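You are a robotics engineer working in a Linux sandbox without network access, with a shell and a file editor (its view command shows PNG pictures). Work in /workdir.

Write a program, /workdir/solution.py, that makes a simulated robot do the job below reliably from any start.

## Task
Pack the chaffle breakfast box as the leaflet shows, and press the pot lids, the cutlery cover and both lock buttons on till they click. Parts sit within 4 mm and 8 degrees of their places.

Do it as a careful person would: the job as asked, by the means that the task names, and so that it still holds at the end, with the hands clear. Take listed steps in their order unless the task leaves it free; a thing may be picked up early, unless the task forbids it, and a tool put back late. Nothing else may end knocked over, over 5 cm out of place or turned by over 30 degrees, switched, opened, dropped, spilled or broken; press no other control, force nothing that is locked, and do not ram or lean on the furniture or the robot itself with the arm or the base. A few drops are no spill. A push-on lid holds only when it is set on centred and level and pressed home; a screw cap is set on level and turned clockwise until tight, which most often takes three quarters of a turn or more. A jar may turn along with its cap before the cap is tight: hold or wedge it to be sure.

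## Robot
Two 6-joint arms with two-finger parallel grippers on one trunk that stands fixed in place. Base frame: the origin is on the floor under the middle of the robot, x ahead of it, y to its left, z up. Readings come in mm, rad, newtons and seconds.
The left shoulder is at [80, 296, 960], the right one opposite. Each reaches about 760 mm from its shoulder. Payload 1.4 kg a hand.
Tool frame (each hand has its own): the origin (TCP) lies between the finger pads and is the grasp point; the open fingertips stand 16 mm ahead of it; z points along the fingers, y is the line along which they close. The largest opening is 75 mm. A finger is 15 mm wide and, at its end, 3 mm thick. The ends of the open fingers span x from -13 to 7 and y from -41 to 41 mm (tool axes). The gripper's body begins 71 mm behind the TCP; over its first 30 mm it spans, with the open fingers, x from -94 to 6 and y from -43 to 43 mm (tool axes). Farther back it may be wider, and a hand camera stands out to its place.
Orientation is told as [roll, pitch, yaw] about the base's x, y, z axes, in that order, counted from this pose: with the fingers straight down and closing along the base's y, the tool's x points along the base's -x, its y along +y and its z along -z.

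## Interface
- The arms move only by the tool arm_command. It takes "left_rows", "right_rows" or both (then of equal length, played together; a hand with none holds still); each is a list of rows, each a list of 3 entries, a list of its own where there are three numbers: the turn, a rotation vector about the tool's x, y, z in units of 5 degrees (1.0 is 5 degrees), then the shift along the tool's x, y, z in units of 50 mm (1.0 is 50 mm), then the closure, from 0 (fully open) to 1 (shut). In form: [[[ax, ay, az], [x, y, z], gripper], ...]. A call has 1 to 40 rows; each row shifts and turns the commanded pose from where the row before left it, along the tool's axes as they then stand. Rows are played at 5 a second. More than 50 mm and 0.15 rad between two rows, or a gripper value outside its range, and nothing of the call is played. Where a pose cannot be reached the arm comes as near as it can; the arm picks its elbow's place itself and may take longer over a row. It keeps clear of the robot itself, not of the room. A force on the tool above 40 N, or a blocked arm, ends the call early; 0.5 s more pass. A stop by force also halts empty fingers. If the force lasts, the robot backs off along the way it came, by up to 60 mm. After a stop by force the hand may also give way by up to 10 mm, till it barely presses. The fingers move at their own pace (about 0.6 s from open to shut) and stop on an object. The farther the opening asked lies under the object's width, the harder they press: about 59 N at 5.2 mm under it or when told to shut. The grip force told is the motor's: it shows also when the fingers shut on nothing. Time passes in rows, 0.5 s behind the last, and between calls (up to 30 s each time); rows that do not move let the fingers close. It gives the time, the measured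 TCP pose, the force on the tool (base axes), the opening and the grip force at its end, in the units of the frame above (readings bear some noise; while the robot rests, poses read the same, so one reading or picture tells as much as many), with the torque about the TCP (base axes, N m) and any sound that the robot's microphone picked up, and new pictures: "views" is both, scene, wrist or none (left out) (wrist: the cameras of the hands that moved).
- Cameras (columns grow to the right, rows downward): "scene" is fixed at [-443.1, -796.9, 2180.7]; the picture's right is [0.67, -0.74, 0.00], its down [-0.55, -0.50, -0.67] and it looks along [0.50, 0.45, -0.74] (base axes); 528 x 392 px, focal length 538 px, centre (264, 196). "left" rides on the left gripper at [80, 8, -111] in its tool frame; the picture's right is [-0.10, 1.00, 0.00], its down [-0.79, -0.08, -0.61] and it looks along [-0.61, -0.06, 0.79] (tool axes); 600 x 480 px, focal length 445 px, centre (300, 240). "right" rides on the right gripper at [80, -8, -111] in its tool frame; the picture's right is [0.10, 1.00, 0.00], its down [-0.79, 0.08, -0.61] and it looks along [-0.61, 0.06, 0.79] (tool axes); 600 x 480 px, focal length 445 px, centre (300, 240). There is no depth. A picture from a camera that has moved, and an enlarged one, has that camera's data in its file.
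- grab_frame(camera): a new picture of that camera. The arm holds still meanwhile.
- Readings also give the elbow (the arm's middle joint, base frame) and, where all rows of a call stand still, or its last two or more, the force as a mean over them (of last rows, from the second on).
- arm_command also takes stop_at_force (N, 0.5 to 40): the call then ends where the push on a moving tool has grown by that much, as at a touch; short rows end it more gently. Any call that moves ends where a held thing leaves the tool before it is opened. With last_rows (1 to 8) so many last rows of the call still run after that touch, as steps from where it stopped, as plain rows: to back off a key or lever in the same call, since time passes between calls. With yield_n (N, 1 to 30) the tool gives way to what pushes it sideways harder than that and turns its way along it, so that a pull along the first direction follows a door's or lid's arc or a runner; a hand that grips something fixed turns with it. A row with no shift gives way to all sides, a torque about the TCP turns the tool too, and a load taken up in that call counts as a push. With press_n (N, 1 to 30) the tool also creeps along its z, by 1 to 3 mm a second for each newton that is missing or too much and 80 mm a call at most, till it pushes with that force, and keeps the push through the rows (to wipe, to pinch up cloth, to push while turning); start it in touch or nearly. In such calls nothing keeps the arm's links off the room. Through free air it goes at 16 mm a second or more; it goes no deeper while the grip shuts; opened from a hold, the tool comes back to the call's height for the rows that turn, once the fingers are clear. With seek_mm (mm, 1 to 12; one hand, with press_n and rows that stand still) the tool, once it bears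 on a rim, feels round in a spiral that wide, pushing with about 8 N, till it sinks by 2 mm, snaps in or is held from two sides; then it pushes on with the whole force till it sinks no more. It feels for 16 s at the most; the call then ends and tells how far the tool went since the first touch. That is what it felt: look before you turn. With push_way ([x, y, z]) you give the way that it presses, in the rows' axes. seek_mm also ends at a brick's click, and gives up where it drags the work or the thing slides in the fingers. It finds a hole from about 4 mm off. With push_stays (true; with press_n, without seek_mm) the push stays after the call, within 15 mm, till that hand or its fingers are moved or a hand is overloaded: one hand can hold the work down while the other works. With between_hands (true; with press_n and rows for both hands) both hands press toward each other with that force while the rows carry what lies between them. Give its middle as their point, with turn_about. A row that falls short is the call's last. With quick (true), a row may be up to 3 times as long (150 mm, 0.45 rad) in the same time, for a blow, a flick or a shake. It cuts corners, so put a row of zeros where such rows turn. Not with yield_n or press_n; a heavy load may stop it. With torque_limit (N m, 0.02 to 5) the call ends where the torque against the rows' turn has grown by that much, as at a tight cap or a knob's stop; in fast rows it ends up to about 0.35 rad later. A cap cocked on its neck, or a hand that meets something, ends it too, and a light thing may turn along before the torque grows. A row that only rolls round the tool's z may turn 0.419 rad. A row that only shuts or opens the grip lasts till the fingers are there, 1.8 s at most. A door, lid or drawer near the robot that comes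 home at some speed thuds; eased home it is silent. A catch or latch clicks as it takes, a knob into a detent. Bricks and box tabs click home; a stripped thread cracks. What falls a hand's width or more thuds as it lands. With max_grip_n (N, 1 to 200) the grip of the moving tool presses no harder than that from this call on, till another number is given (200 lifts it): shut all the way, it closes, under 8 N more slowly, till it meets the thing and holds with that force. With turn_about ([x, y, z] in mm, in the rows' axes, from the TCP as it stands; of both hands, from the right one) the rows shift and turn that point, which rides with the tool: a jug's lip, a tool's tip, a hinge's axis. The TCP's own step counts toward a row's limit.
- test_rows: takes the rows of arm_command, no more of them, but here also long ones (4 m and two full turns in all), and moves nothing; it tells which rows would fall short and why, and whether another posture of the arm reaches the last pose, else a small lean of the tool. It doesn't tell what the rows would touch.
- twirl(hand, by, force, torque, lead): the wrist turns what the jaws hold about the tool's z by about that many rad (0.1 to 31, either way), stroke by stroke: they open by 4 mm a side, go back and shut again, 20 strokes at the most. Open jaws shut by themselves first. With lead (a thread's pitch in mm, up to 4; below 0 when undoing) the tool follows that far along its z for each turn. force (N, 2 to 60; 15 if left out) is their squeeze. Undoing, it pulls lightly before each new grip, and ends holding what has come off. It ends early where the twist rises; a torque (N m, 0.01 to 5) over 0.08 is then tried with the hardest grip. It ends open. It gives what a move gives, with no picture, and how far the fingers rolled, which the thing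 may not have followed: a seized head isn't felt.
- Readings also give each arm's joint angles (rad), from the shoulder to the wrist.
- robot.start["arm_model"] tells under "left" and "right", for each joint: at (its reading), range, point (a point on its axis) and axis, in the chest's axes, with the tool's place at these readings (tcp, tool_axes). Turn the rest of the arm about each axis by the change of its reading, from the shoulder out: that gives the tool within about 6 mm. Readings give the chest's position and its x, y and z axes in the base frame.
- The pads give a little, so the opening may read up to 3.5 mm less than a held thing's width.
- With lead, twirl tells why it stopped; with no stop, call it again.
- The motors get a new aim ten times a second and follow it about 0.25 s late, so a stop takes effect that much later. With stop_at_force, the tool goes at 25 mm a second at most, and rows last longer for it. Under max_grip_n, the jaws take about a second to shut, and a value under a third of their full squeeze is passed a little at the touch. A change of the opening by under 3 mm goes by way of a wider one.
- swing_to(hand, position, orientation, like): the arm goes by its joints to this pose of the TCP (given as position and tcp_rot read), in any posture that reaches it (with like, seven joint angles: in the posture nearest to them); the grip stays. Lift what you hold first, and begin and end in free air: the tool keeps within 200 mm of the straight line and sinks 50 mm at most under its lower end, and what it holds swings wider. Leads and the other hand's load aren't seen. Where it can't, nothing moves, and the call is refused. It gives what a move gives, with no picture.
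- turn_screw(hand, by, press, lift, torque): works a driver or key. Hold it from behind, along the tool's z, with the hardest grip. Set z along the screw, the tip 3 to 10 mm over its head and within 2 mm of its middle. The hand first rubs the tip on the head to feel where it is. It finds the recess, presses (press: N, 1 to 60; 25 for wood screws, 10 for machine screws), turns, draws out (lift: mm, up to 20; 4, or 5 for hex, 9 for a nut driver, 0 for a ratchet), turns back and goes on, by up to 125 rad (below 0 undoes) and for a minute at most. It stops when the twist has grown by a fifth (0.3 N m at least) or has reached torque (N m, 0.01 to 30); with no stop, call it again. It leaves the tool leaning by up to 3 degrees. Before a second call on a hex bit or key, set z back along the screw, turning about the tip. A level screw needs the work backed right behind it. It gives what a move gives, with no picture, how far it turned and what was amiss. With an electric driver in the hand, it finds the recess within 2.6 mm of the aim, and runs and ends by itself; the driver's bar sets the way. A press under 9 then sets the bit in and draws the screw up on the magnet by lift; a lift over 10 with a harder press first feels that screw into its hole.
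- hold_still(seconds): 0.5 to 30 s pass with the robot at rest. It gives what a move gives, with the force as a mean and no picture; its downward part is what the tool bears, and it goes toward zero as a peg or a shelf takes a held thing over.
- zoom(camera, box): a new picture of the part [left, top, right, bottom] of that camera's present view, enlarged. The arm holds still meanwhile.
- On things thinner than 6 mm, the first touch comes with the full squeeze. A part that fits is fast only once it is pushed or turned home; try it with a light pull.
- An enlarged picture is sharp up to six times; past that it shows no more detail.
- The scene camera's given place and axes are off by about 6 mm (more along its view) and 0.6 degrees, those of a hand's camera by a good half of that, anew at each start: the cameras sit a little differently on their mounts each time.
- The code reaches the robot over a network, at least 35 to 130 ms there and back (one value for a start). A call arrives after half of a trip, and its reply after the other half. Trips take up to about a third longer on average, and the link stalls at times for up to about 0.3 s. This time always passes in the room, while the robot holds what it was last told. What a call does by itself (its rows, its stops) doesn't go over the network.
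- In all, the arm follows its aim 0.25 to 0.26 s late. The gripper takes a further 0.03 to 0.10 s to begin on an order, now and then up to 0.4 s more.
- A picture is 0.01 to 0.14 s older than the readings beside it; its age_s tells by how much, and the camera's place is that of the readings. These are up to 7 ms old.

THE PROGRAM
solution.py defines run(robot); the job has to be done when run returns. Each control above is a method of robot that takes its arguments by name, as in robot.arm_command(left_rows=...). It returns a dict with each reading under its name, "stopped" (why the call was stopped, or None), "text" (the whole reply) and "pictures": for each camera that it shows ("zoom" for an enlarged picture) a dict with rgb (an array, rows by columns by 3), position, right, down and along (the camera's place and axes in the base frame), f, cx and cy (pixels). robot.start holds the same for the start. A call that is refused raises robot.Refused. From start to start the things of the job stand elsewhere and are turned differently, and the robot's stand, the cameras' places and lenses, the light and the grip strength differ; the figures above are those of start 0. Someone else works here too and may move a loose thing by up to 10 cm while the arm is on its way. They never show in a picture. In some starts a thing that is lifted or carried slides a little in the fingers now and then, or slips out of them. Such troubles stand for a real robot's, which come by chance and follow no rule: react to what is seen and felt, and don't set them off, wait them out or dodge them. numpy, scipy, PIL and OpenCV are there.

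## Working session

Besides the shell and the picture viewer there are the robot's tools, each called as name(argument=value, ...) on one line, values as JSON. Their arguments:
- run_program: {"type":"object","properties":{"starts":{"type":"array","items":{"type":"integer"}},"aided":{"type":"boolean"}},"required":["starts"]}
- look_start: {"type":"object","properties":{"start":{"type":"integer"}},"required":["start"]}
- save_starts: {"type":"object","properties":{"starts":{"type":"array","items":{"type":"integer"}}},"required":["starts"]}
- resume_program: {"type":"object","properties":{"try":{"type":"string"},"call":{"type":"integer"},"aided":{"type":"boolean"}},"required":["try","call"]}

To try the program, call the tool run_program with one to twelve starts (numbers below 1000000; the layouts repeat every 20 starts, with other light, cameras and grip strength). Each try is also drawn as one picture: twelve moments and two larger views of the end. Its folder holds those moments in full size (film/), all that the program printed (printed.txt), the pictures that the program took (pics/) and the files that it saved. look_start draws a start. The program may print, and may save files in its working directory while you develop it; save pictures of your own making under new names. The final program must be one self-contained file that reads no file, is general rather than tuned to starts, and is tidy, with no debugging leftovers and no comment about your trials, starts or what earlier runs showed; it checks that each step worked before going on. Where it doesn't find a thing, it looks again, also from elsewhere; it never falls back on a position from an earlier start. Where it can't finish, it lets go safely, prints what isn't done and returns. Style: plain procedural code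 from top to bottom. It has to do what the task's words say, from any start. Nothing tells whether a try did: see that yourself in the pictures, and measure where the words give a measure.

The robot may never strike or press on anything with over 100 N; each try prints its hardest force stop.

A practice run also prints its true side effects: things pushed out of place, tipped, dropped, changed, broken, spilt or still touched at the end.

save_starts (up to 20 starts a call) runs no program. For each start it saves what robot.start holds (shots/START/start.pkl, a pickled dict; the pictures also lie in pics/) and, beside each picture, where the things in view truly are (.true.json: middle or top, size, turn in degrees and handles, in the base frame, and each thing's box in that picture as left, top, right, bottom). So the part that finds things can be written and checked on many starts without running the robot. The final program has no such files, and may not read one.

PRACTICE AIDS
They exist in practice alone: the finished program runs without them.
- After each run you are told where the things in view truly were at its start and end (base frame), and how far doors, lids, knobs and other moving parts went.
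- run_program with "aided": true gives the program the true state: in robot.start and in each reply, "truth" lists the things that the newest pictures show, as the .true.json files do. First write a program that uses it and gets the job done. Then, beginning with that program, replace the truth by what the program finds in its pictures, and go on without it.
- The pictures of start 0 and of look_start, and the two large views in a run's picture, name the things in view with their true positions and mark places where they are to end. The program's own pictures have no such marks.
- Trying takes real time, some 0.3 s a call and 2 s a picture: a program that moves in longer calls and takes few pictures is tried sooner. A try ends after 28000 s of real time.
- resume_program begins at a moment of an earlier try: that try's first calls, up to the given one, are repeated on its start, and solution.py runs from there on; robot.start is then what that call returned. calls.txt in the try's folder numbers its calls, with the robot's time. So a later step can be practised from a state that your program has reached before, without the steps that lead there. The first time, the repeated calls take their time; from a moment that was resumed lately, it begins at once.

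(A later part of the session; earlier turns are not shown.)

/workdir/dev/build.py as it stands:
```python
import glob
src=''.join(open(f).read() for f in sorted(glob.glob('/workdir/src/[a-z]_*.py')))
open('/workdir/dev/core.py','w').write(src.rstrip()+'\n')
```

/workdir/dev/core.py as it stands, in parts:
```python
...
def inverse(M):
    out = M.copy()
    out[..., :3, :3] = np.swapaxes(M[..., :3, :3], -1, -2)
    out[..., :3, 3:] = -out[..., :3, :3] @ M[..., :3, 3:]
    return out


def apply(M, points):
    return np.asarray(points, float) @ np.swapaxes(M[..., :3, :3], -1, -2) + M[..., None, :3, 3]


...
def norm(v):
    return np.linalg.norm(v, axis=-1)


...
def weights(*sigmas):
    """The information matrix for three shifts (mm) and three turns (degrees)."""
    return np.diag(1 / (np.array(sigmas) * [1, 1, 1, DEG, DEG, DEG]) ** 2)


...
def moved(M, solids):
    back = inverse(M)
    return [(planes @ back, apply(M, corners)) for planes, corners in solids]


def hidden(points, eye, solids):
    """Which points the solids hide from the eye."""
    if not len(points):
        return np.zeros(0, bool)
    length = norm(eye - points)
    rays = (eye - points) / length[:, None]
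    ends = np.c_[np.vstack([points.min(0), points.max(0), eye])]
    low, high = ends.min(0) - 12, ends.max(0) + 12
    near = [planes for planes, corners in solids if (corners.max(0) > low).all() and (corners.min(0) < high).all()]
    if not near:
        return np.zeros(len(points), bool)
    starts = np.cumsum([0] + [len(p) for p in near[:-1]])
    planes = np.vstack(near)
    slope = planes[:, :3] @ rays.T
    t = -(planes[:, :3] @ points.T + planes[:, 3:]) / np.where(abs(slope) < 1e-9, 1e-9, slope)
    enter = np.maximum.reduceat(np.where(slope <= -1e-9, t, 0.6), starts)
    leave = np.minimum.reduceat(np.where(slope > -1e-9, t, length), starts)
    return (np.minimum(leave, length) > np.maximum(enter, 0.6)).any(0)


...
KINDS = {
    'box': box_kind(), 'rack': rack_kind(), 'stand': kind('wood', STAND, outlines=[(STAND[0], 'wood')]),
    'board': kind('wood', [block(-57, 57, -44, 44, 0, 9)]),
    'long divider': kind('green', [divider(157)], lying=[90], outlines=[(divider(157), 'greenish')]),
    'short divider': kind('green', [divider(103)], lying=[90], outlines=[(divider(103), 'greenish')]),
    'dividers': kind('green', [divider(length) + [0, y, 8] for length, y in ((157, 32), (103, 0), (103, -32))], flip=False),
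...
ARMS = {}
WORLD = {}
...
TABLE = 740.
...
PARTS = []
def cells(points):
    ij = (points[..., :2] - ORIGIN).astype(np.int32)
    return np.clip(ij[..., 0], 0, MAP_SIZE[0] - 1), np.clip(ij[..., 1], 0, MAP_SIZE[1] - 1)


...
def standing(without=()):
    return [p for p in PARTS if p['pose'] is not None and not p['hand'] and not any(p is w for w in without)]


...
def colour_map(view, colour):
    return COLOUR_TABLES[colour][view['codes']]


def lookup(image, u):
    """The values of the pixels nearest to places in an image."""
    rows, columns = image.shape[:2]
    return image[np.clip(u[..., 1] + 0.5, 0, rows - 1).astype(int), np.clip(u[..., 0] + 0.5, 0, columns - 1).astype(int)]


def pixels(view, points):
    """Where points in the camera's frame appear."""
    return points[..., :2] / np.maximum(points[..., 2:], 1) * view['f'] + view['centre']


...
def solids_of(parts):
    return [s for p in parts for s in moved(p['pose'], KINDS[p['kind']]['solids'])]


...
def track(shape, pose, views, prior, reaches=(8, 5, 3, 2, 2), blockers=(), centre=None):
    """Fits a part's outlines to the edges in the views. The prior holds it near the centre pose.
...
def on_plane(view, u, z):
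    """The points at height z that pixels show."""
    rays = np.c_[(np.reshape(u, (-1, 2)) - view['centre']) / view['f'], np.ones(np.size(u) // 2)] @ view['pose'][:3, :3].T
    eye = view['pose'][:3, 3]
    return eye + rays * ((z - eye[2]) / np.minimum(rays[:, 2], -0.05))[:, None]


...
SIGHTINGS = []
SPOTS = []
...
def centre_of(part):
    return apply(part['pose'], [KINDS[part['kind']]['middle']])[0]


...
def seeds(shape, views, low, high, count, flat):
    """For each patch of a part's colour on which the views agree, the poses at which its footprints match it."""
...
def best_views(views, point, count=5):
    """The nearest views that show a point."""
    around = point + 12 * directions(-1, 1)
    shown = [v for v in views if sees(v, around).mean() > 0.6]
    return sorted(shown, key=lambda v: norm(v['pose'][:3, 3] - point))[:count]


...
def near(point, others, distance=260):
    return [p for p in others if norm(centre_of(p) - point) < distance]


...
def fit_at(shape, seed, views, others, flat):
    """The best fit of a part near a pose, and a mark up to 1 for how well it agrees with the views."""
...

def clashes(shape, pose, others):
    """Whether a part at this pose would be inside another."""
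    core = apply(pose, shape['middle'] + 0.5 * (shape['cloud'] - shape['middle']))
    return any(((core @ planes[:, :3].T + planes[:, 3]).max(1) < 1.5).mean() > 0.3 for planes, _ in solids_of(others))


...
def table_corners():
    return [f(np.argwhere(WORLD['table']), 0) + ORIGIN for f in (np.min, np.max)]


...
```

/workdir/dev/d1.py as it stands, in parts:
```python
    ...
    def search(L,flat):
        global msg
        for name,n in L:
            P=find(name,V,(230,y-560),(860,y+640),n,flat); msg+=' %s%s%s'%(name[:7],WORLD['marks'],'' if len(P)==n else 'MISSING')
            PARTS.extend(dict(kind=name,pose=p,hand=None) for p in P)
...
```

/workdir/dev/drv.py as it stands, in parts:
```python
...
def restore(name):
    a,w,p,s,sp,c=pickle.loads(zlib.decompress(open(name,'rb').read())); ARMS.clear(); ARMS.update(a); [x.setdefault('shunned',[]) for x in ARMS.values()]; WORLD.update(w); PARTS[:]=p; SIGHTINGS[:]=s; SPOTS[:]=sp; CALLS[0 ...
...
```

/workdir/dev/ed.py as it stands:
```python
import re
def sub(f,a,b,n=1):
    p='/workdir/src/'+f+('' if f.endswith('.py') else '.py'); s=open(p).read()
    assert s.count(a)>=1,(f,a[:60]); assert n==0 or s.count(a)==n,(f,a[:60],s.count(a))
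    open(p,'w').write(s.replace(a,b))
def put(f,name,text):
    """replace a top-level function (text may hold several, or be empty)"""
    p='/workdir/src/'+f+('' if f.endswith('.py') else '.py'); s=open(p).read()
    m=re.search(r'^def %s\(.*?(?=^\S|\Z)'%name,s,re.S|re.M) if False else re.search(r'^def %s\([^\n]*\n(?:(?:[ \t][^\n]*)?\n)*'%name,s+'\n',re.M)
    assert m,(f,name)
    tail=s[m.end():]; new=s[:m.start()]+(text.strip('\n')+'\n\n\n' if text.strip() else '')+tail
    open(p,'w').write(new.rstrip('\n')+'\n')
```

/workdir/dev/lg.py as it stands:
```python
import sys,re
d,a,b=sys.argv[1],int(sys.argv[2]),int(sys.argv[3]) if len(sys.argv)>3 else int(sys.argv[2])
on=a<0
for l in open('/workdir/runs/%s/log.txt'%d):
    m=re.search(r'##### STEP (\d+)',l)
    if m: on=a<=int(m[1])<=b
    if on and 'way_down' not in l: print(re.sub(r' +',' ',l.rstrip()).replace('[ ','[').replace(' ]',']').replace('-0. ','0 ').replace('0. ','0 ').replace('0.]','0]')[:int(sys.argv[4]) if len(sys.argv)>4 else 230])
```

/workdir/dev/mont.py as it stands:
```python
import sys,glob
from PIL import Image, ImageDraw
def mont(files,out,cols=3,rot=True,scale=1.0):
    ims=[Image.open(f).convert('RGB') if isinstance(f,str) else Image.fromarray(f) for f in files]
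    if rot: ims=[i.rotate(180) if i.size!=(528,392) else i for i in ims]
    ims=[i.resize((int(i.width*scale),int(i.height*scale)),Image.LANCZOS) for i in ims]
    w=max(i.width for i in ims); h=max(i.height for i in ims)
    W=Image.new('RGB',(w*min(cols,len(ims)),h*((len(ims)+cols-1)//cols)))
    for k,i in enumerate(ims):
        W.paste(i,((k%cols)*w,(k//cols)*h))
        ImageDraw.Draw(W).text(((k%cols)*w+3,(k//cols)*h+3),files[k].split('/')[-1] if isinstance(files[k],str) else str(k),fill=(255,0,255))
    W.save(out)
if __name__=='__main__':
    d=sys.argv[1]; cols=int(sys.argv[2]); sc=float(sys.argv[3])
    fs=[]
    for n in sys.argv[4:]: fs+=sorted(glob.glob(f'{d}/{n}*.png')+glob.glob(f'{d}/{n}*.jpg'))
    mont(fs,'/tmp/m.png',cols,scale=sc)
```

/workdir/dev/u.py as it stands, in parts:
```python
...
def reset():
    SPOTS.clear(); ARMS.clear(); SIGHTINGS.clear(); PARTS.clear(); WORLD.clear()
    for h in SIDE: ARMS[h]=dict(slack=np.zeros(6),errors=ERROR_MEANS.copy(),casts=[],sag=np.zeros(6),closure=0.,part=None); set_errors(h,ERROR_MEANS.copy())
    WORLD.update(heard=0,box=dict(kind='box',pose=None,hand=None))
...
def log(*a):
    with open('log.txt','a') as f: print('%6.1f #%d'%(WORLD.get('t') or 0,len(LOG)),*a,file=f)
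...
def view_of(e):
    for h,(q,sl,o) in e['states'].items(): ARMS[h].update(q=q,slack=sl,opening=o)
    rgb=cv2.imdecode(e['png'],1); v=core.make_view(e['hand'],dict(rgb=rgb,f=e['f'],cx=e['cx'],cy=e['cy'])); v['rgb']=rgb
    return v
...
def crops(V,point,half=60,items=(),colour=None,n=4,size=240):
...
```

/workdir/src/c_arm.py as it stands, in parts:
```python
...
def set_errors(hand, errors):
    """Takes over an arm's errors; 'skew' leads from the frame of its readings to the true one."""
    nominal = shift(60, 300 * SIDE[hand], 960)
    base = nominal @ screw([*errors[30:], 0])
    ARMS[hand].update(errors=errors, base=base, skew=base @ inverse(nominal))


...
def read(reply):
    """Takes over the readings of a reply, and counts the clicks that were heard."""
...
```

```bash
cd /workdir; cat > /tmp/e1.py <<'E'
import sys; sys.path.insert(0,'/workdir/dev')
from ed import *
sub('a_geometry','def hidden(points, eye, solids):','''def ray_ends(eye, rays, solids):
    """How far rays from an eye go until they meet one of the solids."""
    ends = np.full(len(rays), np.inf)
    for planes, _ in solids:
        slope = planes[:, :3] @ rays.T
        t = -(planes[:, :3] @ eye + planes[:, 3])[:, None] / np.where(abs(slope) < 1e-9, 1e-9, slope)
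        enter, leave = np.where(slope < 0, t, 0).max(0), np.where(slope < 0, np.inf, t).min(0)
        ends = np.where(enter < leave, np.minimum(ends, enter), ends)
    return ends


def hidden(points, eye, solids):''')
sub('g_finding','def clashes(shape, pose, others):','''def likeness(shape, pose, views, others):
    """How well a part's colour fills just what would be seen of it, from 0 to 1; other parts account for their own colour."""
    both, either = 0., 0.
    for view in views:
        u, eye = pixels(view, apply(inverse(view['pose']) @ pose, shape['hull'])), view['pose'][:3, 3]
        margin = 0.3 * np.ptp(u, axis=0).max()
        u = np.stack(np.meshgrid(*np.linspace(u.min(0) - margin, u.max(0) + margin, 48).T), -1).reshape(-1, 2)
        u = u[lookup(view['free'], u + 1) > 0]
        rays = np.c_[(u - view['centre']) / view['f'], np.ones(len(u))] @ view['pose'][:3, :3].T
        ends = [ray_ends(eye, rays, moved(pose, shape['solids'])) - 1] + [ray_ends(eye, rays, solids_of([other])) for other in others]
        first, shown = np.argmin([(TABLE - 6 - eye[2]) / np.minimum(rays[:, 2], -0.01)] + ends, 0), lookup(colour_map(view, shape['colour']), u)
        shares = np.bincount(first, shown, 2) / (np.bincount(first, minlength=2) + 1e-6)
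        stray = np.where(first == 0, WORLD['table'][cells(on_plane(view, u, TABLE))], (first > 1) & (shares[first] < 0.3))
        both, either = both + shown[first == 1].sum(), either + (first == 1).sum() + shown[stray].sum()
    return both / (either + 40)


def credit(shape, pose, views, others):
    """A mark up to 1 for how well a part at a pose agrees with the nearest views, in its edges and in its colour."""
    middle = apply(pose, [shape['middle']])[0]
    views, others = best_views(views, middle, 6), near(middle, others)
    support, count = track(shape, pose, views, weights(*[0.01] * 6), (3, 2), solids_of(others))[2:4]
    return (support * count / (count + 10) + likeness(shape, pose, views, others)) / 2


def clashes(shape, pose, others):''')
E
python3 /tmp/e1.py; python3 dev/build.py
cat > /tmp/reg.py <<'E'
import sys; sys.path.insert(0,'/workdir/dev')
from u import *
import u, drv, glob, re
def first(d):
    out=[]
    with open(d+'/views.pkl','rb') as f:
        try:
            while not out or out[-1]['tag']!='work': out.append(pickle.load(f))
        except EOFError: return out
    return out[:-1]
def cases():
    seen=set()
    for d in sorted(glob.glob('/workdir/runs/0[2-9]*_start*'),reverse=True):
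        s=int(d.split('start')[1]); 
        if s in seen or not os.path.exists(d+'/log.txt'): continue
        m=re.search(r'^ *([\d.]+) c\d+ p\d+ === CHECKPOINT step 0',open(d+'/log.txt').read(),re.M)
        if not m or not os.path.exists('/workdir/ck/%d_%s.ck'%(s,m[1])): continue
        seen.add(s); yield d,s,'/workdir/ck/%d_%s.ck'%(s,m[1])
def load(d,ck):
    reset(); drv.restore(ck)
    for h,a in ARMS.items(): set_errors(h,a['errors'])
    E=first(d)
    # the survey starts after both arms went home: the last picture of the box calibration precedes a gap
    n=len(E); ks=[min([k for k,_,_ in s[3]]+[99]) for s in SIGHTINGS]
    firstspot=max(k for k in range(len(SPOTS)) if norm((SPOTS[k]-WORLD['box']['pose'])[:2,3])<3 and abs(SPOTS[k][2,3]-740)<1)
    sur=[s for s in SIGHTINGS if any(k>firstspot for k,_,_ in s[3])]
    idx=[i for i,e in enumerate(E) if any(s[0]==e['hand'] and norm(s[1]-e['states'][e['hand']][0])<1e-6 for s in sur)]
    return [view_of(e) for e in E[min(idx):max(idx)+1]]
if __name__=='__main__':
    import collections; R=collections.defaultdict(list)
    for d,s,ck in cases():
        V=load(d,ck); line='%d(%d) '%(s,len(V))
        for p in PARTS:
            if p['pose'] is None: continue
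            c=credit(KINDS[p['kind']],p['pose'],V,standing([p])); R[p['kind']].append(c)
            if c<0.6 and p['kind'] not in('box','stand','rack','board'): line+='%s %.2f[%d] '%(p['kind'],c,len(best_views(V,centre_of(p),6)))
        print(line,flush=True)
    for k,v in R.items(): print(k,np.percentile(v,[0,5,25,50,100]).round(2))
E
time python3 /tmp/reg.py 2>&1 | tail -70
```

```text
86(15) 
79(15) 
72(17) 
57(15) 
53(15) cheese pot 0.59[2] 
35(16) 
34(13) 
30(16) spoon 0.10[6] 
66(15) 
52(17) 
46(17) 
39(16) 
32(15) 
45(16) 
48(15) 
43(17) 
41(17) 
37(17) 
28(16) 
26(19) 
25(16) sausage 0.59[4] 
24(16) 
22(17) 
21(15) 
20(16) 
38(17) 
36(16) 
33(16) 
31(16) 
29(16) 
27(16) 
23(16) 
3(15) 
18(15) 
17(16) 
15(15) 
14(17) 
10(17) 
Traceback (most recent call last):
  File "/tmp/reg.py", line 32, in <module>
    V=load(d,ck); line='%d(%d) '%(s,len(V))
  File "/tmp/reg.py", line 25, in load
    firstspot=max(k for k in range(len(SPOTS)) if norm((SPOTS[k]-WORLD['box']['pose'])[:2,3])<3 and abs(SPOTS[k][2,3]-740)<1)
ValueError: max() iterable argument is empty
real	2m37.666s
user	2m32.099s
sys	0m1.150s
```

```bash
cd /workdir; sed -i 's/        V=load(d,ck); line=/        try: V=load(d,ck)\n        except ValueError: continue\n        line=/; s/c=credit(KINDS\[p\[.kind.\]\],p\[.pose.\],V,standing(\[p\])); R\[p\[.kind.\]\].append(c)/c=credit(KINDS[p["kind"]],p["pose"],V,standing([p])); R[p["kind"]].append(c); N[min(len(best_views(V,centre_of(p),6)),6)]+=1/; s/R=collections.defaultdict(list)/R=collections.defaultdict(list); N=collections.Counter()/' /tmp/reg.py; echo "    print(sorted(N.items()))" >> /tmp/reg.py; python3 /tmp/reg.py 2>&1 | tail -24; python3 dev/lg.py 030_start30 18 18 160 | head -8;  python3 dev/lg.py 030_start86 18 18 160 | head -8; python3 dev/lg.py 030_start30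 12 13 160 | grep -B3 -A4 '!!!'; python3 dev/lg.py 030_start57 12 16 160 | grep -B3 -A4 '!!!'
```

```text
3(15) 
18(15) 
17(16) 
15(15) 
14(17) 
10(17) 
box [0.66 0.68 0.72 0.74 0.79]
stand [0.53 0.61 0.65 0.7  0.82]
lid [0.82 0.82 0.86 0.88 0.91]
ice pack [0.72 0.82 0.87 0.91 0.94]
rack [0.66 0.71 0.75 0.77 0.82]
cover [0.85 0.86 0.9  0.92 0.94]
board [0.75 0.77 0.82 0.84 0.91]
cheese pot [0.59 0.64 0.69 0.71 0.78]
syrup pot [0.69 0.78 0.83 0.85 0.9 ]
fork [0.73 0.75 0.79 0.83 0.89]
spoon [0.1  0.67 0.76 0.8  0.86]
pot lid [0.81 0.85 0.88 0.89 0.92]
button [0.67 0.76 0.8  0.82 0.89]
chaffle [0.68 0.8  0.84 0.86 0.93]
sausage [0.59 0.81 0.88 0.9  0.93]
long divider [0.72 0.73 0.83 0.88 0.93]
short divider [0.81 0.85 0.88 0.9  0.93]
[(1, 6), (2, 110), (3, 238), (4, 276), (5, 161), (6, 118)]
1159.8 c829 p181 ##### STEP 18 spoon
1159.8 c829 p181 draw_near spoon [715. 87. 744.] [0 0 1.] 137
1174.2 c833 p182 observe spoon s0.00 d[0 0 0 0 0 0] warp [0 0 0 0 0 -0]
1174.2 c833 p182 recover !!! the spoon is not where it was [0.2, 14.0]
1174.2 c833 p182 look_for spoon
1191.3 c841 p186 find_anyhow -> spoon []
1239.2 c873 p202 look_for -> [349. -448. 745.] [0 0 1.]
1239.2 c873 p202 seat_error -> spoon [-55.1 -374.4 -65.8] 5.37
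1279.3 c870 p189 ##### STEP 18 spoon
1279.3 c870 p189 grab right spoon [377. -321. 745.] mark 14.88 which 0 span 11 lean12 roll0 at [2. 0 19.] slant [0 0 0]
1286.5 c873 p190 observe spoon s0.67 d[0.5 0.2 -0.2 0 -0.1 -0.6] warp [-0.1 0 -0.4 0 0 -0]
1286.5 c873 p190 recover !!! the spoon is not where it was [41.7, 40.0]
1286.5 c873 p190 look_for spoon
1295.8 c881 p194 look_for -> [377. -322. 744.] [0 0 1.]
1295.8 c881 p194 seat_error -> spoon [-40.6 -312. -65.5] 12.33
1295.8 c881 p194 grab right spoon [377. -322. 744.] mark 14.35 which 0 span 11 lean10 roll0 at [2. 0 17.] slant [0 0 0]
 916.0 c642 p148 ##### STEP 12 pot lid
 916.0 c642 p148 grab right pot lid [340 -390 745.] mark 15.74 which 0 span 45 lean3 roll0 at [-3. 0 18.] slant [0 0 0]
 920.3 c645 p149 observe pot lid s0.55 d[2.2 2.5 0.3 0 0 0.3] warp [0.3 0.1 0.8 0 0 0]
 920.3 c645 p149 recover !!! the pot lid is not where it was [42.6, 62.7]
 920.3 c645 p149 look_for pot lid
 927.6 c653 p153 look_for -> [344. -392. 745.] [0 0 1.]
 927.6 c653 p153 seat_error -> pot lid [-107.6 -285.5 -32.6] 2.43
 927.6 c653 p153 grab right pot lid [344. -392. 745.] mark 15.71 which 0 span 45 lean2 roll0 at [-4. 0 18.] slant [0 0 0]
 880.0 c618 p125 grab -> opening 2.40
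 881.5 c620 p126 set_down right lid [423. -87. 802.] drop 0.00 lean2 roll0
 898.2 c626 p128 observe box s0.24 d[0 0 0 0 0 0] lid s0.85 d[0 0.1 0.1 -0.2 -0.3 0] warp [0.1 -0.6 0.7 -0.1 0 -0]
 898.2 c626 p128 recover !!! the box is not where it was [49.5, 2.4]
 908.0 c628 p128 look_for box
 922.4 c638 p133 find_again -> box True [403. -90 779.] 80.03
 922.4 c638 p133 refit_riders ->
 922.4 c638 p133 look_for -> [403. -90 779.] [0 0 1.]
```

```bash
cd /workdir; cat > /tmp/a4.py <<'E'
import sys; sys.path.insert(0,'/tmp')
from reg import *
for d,s,ck in cases():
    if s!=30: continue
    V=load(d,ck); low,high=table_corners()
    PARTS[:]=[p for p in PARTS if p['kind'] not in('spoon','chaffle','sausage','pot lid','button')]
    shape=KINDS['spoon']
    for seed in seeds(shape,V,low-40,high+40,14,True):
        pose,mark=fit_at(shape,seed[0],V,standing(),True)
        print(seed[0][:2,3].round(),None if pose is None else (pose[:2,3].round(),round(credit(shape,pose,V,standing()),2)),round(mark,2))
    ims=crops(V,(352,-448,745),90,colour='orange',n=3)+crops(V,(719,86,760),90,colour='orange',n=3)
    cv2.imwrite('/tmp/m.png',np.vstack([np.hstack(ims[i:i+6]) for i in (0,6)])[...,::-1])
E
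python3 /tmp/a4.py
```

```text
[736.  74.] (array([721.,  85.]), np.float64(0.4)) 0.44
[703. 101.] (array([721.,  84.]), np.float64(0.4)) 0.42
[ 349. -454.] (array([ 349., -452.]), np.float64(0.52)) 0.38
[319. 122.] (array([347., 135.]), np.float64(0.3)) 0.3
[445. 152.] (array([439., 128.]), np.float64(0.1)) 0.09
[439. 110.] (array([447., 137.]), np.float64(0.1)) 0.22
[ 349. -499.] (array([ 349., -479.]), np.float64(0.29)) 0.23
[361. 143.] (array([335., 130.]), np.float64(0.31)) 0.27
[766.  44.] (array([733.,  70.]), np.float64(0.39)) 0.36
[424. 326.] None 0.0
[424.  68.] None 0.0
[ 421. -160.] None 0.0
[ 463. -175.] None 0.0
[ 346. -406.] None 0.0
```

View /tmp/m.png

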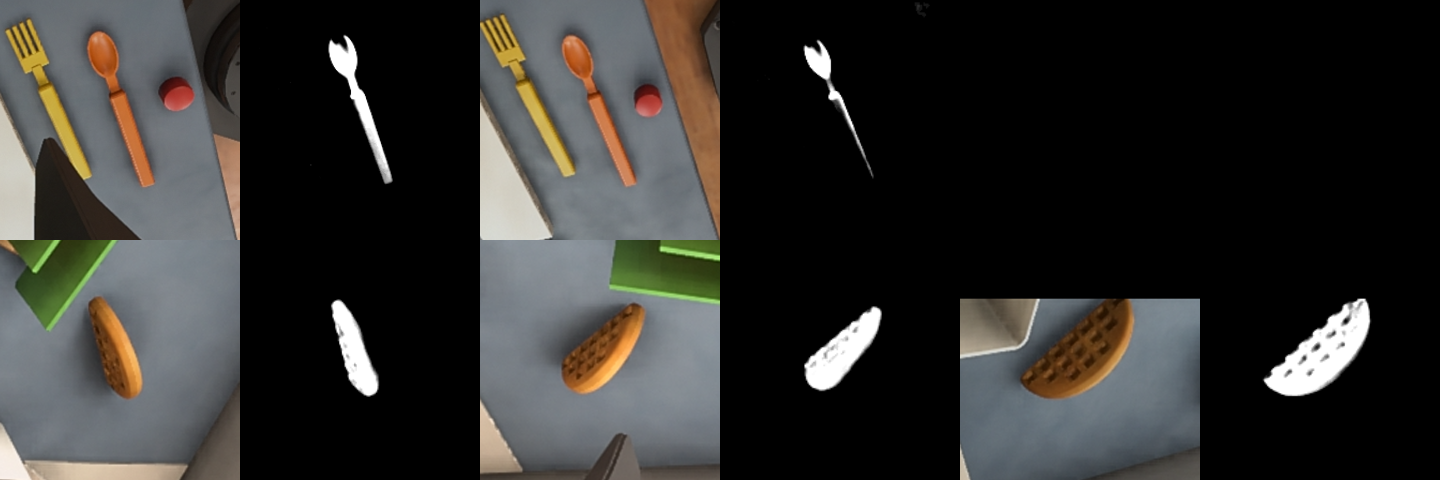

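```bash
cd /workdir; wc -l src/*; cat src/g_finding.py
```

```text
   156 src/a_geometry.py
   126 src/b_models.py
   235 src/c_arm.py
   218 src/d_space.py
   353 src/e_vision.py
   141 src/f_looking.py
   238 src/g_finding.py
   334 src/h_grips.py
   280 src/i_observing.py
   482 src/j_handling.py
   334 src/k_job.py
  2897 total


# ---------------------------------------------------------------- finding the parts

def centre_of(part):
    return apply(part['pose'], [KINDS[part['kind']]['middle']])[0]


def sees(view, points):
    """Whether points lie in the free part of the picture."""
    X = apply(inverse(view['pose']), points)
    return lookup(view['free'], pixels(view, X) + 1) * (X[..., 2] > 50) * (X[..., 2] < 750)


def votes(views, colour, low, size, z, step):
    """A map of a level at height z: for each cell, the share of the views that show the colour there."""
    share, count = 0, 0.3
    for view in views:
        M = (inverse(view['pose']) @ shift(low[0], low[1], z))[:3, [1, 0, 3]] * [step, step, 1]
        depth = M[2, 0] * np.arange(size[1]) + M[2, 1] * np.arange(size[0])[:, None] + M[2, 2]
        M[:2] = M[:2] * view['f'] + np.outer(view['centre'], M[2])
        seen, shown = (cv2.warpPerspective(image, M, (int(size[1]), int(size[0])), flags=cv2.WARP_INVERSE_MAP)
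                       for image in (view['free'][1:-1, 1:-1], colour_map(view, colour)))
        seen = seen * ((depth > 50) & (depth < 750))
        share, count = share + seen * shown, count + seen
    return (share / count).astype(np.float32)


def seeds(shape, views, low, high, count, flat):
    """For each patch of a part's colour on which the views agree, the poses at which its footprints match it."""
    step, (colour, level) = 3., shape['sign']
    size, rests, best, poses = ((np.array(high) - low) / step).astype(int), shape['rests'][:1 if flat else None], [], []
    for rest in rests:
        corners = apply(rest, shape['hull'])
        share = votes(views, colour, low, size, TABLE + level * corners[:, 2].max() + 3 * (not flat), step)
        half = int(norm(corners[:, :2]).max() / step) + 6
        for yaw in np.arange(0, 1 if len(shape['alike']) == 72 else 180, 10) * DEG:
            foot = cv2.convexHull((apply(about(2, yaw), corners)[:, 1::-1] / step + half).round().astype(np.int32))
            foot = cv2.fillConvexPoly(np.zeros((2 * half + 1,) * 2, np.float32), foot, 1)
            around = cv2.dilate(foot, np.ones((11, 11))) - cv2.dilate(foot, np.ones((3, 3)))
            best.append(cv2.filter2D(share, -1, foot / foot.sum() - around / around.sum(), borderType=cv2.BORDER_CONSTANT))
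            poses.append(about(2, yaw) @ rest)
    points = np.stack(np.indices(size), -1) * step + low
    which = np.reshape(best, (len(rests), -1, *size)).argmax(1) + np.arange(0, len(best), len(best) // len(rests))[:, None, None]
    best, found = np.max(best, 0) * WORLD['table'][cells(points)], []
    while len(found) < count and best.max() > 0.12:
        i = np.unravel_index(best.argmax(), size)
        found.append(shift(*points[i], TABLE) @ np.array(poses)[which[:, i[0], i[1]]])
        best[norm(points - points[i]) < 0.2 * shape['size'][0] + 14] = 0
    return found


def best_views(views, point, count=5):
    """The nearest views that show a point."""
    around = point + 12 * directions(-1, 1)
    shown = [v for v in views if sees(v, around).mean() > 0.6]
    return sorted(shown, key=lambda v: norm(v['pose'][:3, 3] - point))[:count]


def in_front(view, point, others):
    """The solids of the parts that may hide a point."""
    eye = view['pose'][:3, 3]
    return solids_of([p for p in others if norm((centre_of(p) - eye)[:2]) < norm((point - eye)[:2]) and centre_of(p)[2] > TABLE + 13])


def near(point, others, distance=260):
    return [p for p in others if norm(centre_of(p) - point) < distance]


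def at_rest(shape, pose):
    """The nearest pose in which the part rests on the table."""
    poses = (pose @ shape['alike'])[:, None] @ inverse(shape['rests'])
    i, k = np.unravel_index((poses[..., 2, 2] - 1e-6 * np.arange(len(poses))[:, None]).argmax(), poses.shape[:2])
    x, y, _ = apply(pose, [shape['middle']])[0]
    rest = about(2, heading(poses[i, k])) @ shape['rests'][k]
    return shift(x, y, TABLE) @ shift(*-apply(rest, [shape['middle']])[0] * [1, 1, 0]) @ rest


def prior_at(pose, point, frame, *sigmas):
    """A prior for a pose, with spreads along the axes of a frame and turns about a point of the part."""
    axes = frame.copy()
    axes[:3, 3] = apply(pose, [point])[0]
    change = adjoint(inverse(axes) @ pose)
    return change.T @ weights(*sigmas) @ change


def dropped(shape, pose, others):
    """Where a part comes to rest on the table or on the low things that may bear it, and whether they do."""
    rest = at_rest(shape, pose)
    middle, body = apply(rest, [shape['middle']])[0], apply(rest, shape['cloud'])
    body = np.vstack([body, (body + middle) / 2 * [1, 1, 0] + [0, 0, TABLE]]) if body[:, 2].max() > TABLE + 30 else body
    ground = np.full(len(body), TABLE)
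    for other in others:
        if other['kind'] in BEARERS:
            base, local = KINDS[other['kind']]['solids'][0][1].max(0), apply(inverse(other['pose']), body)
            ground = np.where((abs(local[:, :2]) < base[:2]).all(1), other['pose'][2, 3] + base[2], ground)
    if ground.max() < TABLE + 2:
        return rest, False
    along, tilts = about(2, heading(rest)), np.arange(-16, 17, 2) * DEG
    across = tilts if body[:, 2].max() < TABLE + 15 else np.zeros(1)
    leans = (along @ about(0, across)[:, None] @ about(1, tilts) @ inverse(along)).reshape(-1, 4, 4)
    heights = (ground - apply(leans, body - middle)[..., 2]).max(1)
    return shift(*middle[:2], heights.min()) @ leans[heights.argmin()] @ shift(*-middle) @ rest, True


def fit_flat(shape, pose, views, others, give=0.3):
    prior = prior_at(pose, shape['middle'], np.eye(4), 8, 8, give, give, give, 8)
    return track(shape, pose, views, prior, (8, 6, 4, 3, 2, 2), solids_of(others))


def fit_loose(shape, pose, views, others):
    """Tracks a part that lies about, as resting on what is under it unless the pictures speak against that."""
    free = track(shape, pose, views, prior_at(pose, shape['middle'], np.eye(4), 8, 8, 4, 5, 5, 8), (7, 5, 4, 3, 2, 2), solids_of(others))
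    middle = apply(free[0], [shape['middle']])[0]
    sight = np.mean([unit(view['pose'][:3, 3] - middle) for view in views], 0)
    rest = free[0]
    for _ in range(2):
        rest, borne = dropped(shape, rest, others)
        rest = shift(*(middle + sight / sight[2] * (apply(rest, [shape['middle']])[0, 2] - middle[2]) - apply(rest, [shape['middle']])[0])) @ rest
    resting = fit_flat(shape, rest, views, others, 2.5 if borne else 0.3)
    sunk = apply(free[0], shape['hull'])[:, 2].min() < TABLE - 2
    return resting if sunk or resting[2] > free[2] - 0.1 else free


def fit_at(shape, seed, views, others, flat):
    """The best fit of a part near a pose, and a mark up to 1 for how well it agrees with the views."""
    middle = apply(seed, [shape['middle']])[0]
    views, others = best_views(views, middle), near(middle, others)
    if not views:
        return None, 0.
    maps = [hunting_maps(view, shape, in_front(view, middle, others)) for view in views]
    size = shape['size'][0]
    n = 300 if size > 50 else 60
    x, y = middle[:2, None] + RANDOM.normal(size=(2, n)) * (3 + 0.02 * size)
    lift = RANDOM.uniform(-12, 10, n).clip(0) * (not flat)
    yaw = RANDOM.normal(size=n) * RANDOM.choice([0.05, 0.15, 0.8], n) + RANDOM.choice([0, np.pi], n)
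    poses = shift(x, y, middle[2] + lift) @ about(2, yaw) @ shift(*-middle) @ seed
    spread = adjoint(shift(*shape['middle'])) * [2 + 0.04 * size, 2.5, 2.5, 0.07, 0.05, 0.06]
    poses, scores = hunt(shape, poses, views, maps, spread[:, [0, 1, 5]] if flat else spread, rounds=4, keep=6 if size > 50 else 3)
    if scores[0] < 0.12 * len(views):
        return None, 0.
    tries = [poses[0]] + ([poses[0] @ about(2, np.pi)] if len(shape['alike']) == 1 else [])
    fits = [(fit_flat if flat else fit_loose)(shape, pose, views, others) for pose in tries]
    pose, _, support, count, _ = max(fits, key=lambda fit: fit[2])
    filled = sum(overlap(view, m, shape, pose[None])[0] for view, m in zip(views, maps)) / (len(views) + 0.3)
    return pose, (support * count / (count + 10) + filled / 0.7) / 2


def likeness(shape, pose, views, others):
    """How well a part's colour fills just what would be seen of it, from 0 to 1; other parts account for their own colour."""
    both, either = 0., 0.
    for view in views:
        u, eye = pixels(view, apply(inverse(view['pose']) @ pose, shape['hull'])), view['pose'][:3, 3]
        margin = 0.3 * np.ptp(u, axis=0).max()
        u = np.stack(np.meshgrid(*np.linspace(u.min(0) - margin, u.max(0) + margin, 48).T), -1).reshape(-1, 2)
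        u = u[lookup(view['free'], u + 1) > 0]
        rays = np.c_[(u - view['centre']) / view['f'], np.ones(len(u))] @ view['pose'][:3, :3].T
        ends = [ray_ends(eye, rays, moved(pose, shape['solids'])) - 1] + [ray_ends(eye, rays, solids_of([other])) for other in others]
        first, shown = np.argmin([(TABLE - 6 - eye[2]) / np.minimum(rays[:, 2], -0.01)] + ends, 0), lookup(colour_map(view, shape['colour']), u)
        shares = np.bincount(first, shown, 2) / (np.bincount(first, minlength=2) + 1e-6)
        stray = np.where(first == 0, WORLD['table'][cells(on_plane(view, u, TABLE))], (first > 1) & (shares[first] < 0.3))
        both, either = both + shown[first == 1].sum(), either + (first == 1).sum() + shown[stray].sum()
    return both / (either + 40)


def credit(shape, pose, views, others):
    """A mark up to 1 for how well a part at a pose agrees with the nearest views, in its edges and in its colour."""
    middle = apply(pose, [shape['middle']])[0]
    views, others = best_views(views, middle, 6), near(middle, others)
    support, count = track(shape, pose, views, weights(*[0.01] * 6), (3, 2), solids_of(others))[2:4]
    return (support * count / (count + 10) + likeness(shape, pose, views, others)) / 2


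def clashes(shape, pose, others):
    """Whether a part at this pose would be inside another."""
    core = apply(pose, shape['middle'] + 0.5 * (shape['cloud'] - shape['middle']))
    return any(((core @ planes[:, :3].T + planes[:, 3]).max(1) < 1.5).mean() > 0.3 for planes, _ in solids_of(others))


def find(name, views, low, high, wanted=1, flat=False):
    """The poses of up to so many parts of a kind that are not yet known, the surest first."""
    shape, others, fits, found = KINDS[name], standing(), [], []
    for seed in seeds(shape, views, low, high, 2 * wanted + 5, flat):
        sure = [part for part, mark in fits if mark > 0.62]
        if len(sure) < wanted and not clashes(shape, shift(z=9 * (not flat)) @ seed[0], others + sure):
            pose, mark = max((fit_at(shape, pose, views, others + sure, flat) for pose in seed), key=lambda fit: fit[1])
            if mark > 0.4 and not clashes(shape, pose, others + sure):
                fits.append((dict(kind=name, pose=pose), mark))
    for part, mark in sorted(fits, key=lambda fit: -fit[1]):
        if len(found) < wanted and not clashes(shape, part['pose'], found):
            found.append(part)
    return [part['pose'] for part in found]


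def recalibrate(views, things):
    """Adds the sightings of things that stand flat on the table to the calibration."""
    first = len(SPOTS)
    SPOTS.extend(thing['pose'] for thing in things)
    for view in views:
        fits = {}
        for k, thing in enumerate(things):
            if sees(view, apply(thing['pose'], KINDS[thing['kind']]['hull'])).mean() > 0.45:
                others = [p for p in near(centre_of(thing), standing([thing]), 200)]
                fit = track(KINDS[thing['kind']], thing['pose'], alone(view), weights(3, 3, 3, 0.6, 0.6, 1.5), (7, 4, 3, 2), solids_of(others))
                if fit[2] > 0.6 and fit[3] > 20:
                    fits[first + k] = fit
        note_sightings(view, fits)
    calibrate(5)
    for thing, pose in zip(things, SPOTS[first:]):
        thing['pose'] = pose
    for view in views:
        pose_view(view)


def patches(mask, opened=1, closed=1):
    """The connected patches of a mask, the largest first."""
    mask = cv2.morphologyEx(mask.astype(np.uint8), cv2.MORPH_CLOSE, np.ones((closed, closed)))
    _, labels, stats, _ = cv2.connectedComponentsWithStats(cv2.morphologyEx(mask, cv2.MORPH_OPEN, np.ones((opened, opened))))
    return [labels == 1 + k for k in np.argsort(-stats[1:, 4])[:12]]


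def map_table(views):
    """Marks how far the table reaches, and how high the leaflet and the surroundings may be."""
    step, box = 4, WORLD['box']['pose'][:2, 3]
    bare, pale = (votes(views, colour, ORIGIN + step / 2, np.array(MAP_SIZE) // step, TABLE, step) for colour in ('table', 'white'))
    x, y = np.indices(bare.shape) * step + ORIGIN[:, None, None] + step / 2
    top = patches(bare > 0.45, opened=3, closed=7)[0]
    (front, back), (right, left) = (np.percentile(v[top], (0.3, 99.7)) for v in (x, y))
    table = (x > front) & (x < back) & (y > right) & (y < left)
    heights = np.maximum(np.clip(0.8 * np.maximum(y - left - 15, right - 15 - y), 0, 110), np.clip(8 * (x - back - 5), 0, 300))
    for leaflet in patches(table & (pale > 0.3) & (bare < 0.15) & (x > box[0] + 130), opened=5, closed=15)[:1]:
        across = np.flatnonzero(leaflet.sum(0) > 0.4 * leaflet.sum(0).max())
        foot = np.percentile([x[(bare[:, k] > 0.5) & (x[:, k] < back - 80), k].max(initial=front) for k in across], 80)
        across = across[bare[abs(x[:, 0] - foot - 26) < 18][:, across].mean(0) < 0.4]
        across = max(np.split(across, np.flatnonzero(np.diff(across) > 8) + 1), key=len)
        beside = np.maximum(y[0, across[0]] - y, y - y[0, across[-1]]) if len(across) else np.inf
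        heights = np.maximum(heights, np.where((x > foot + 8) & (beside < 4), np.minimum(1.4 * (x - foot), 300), 0))
    WORLD['table'], WORLD['fixtures'] = (np.kron(v, np.ones((step, step))).astype(kind) for v, kind in ((table, bool), (TABLE + heights, np.float32)))
```

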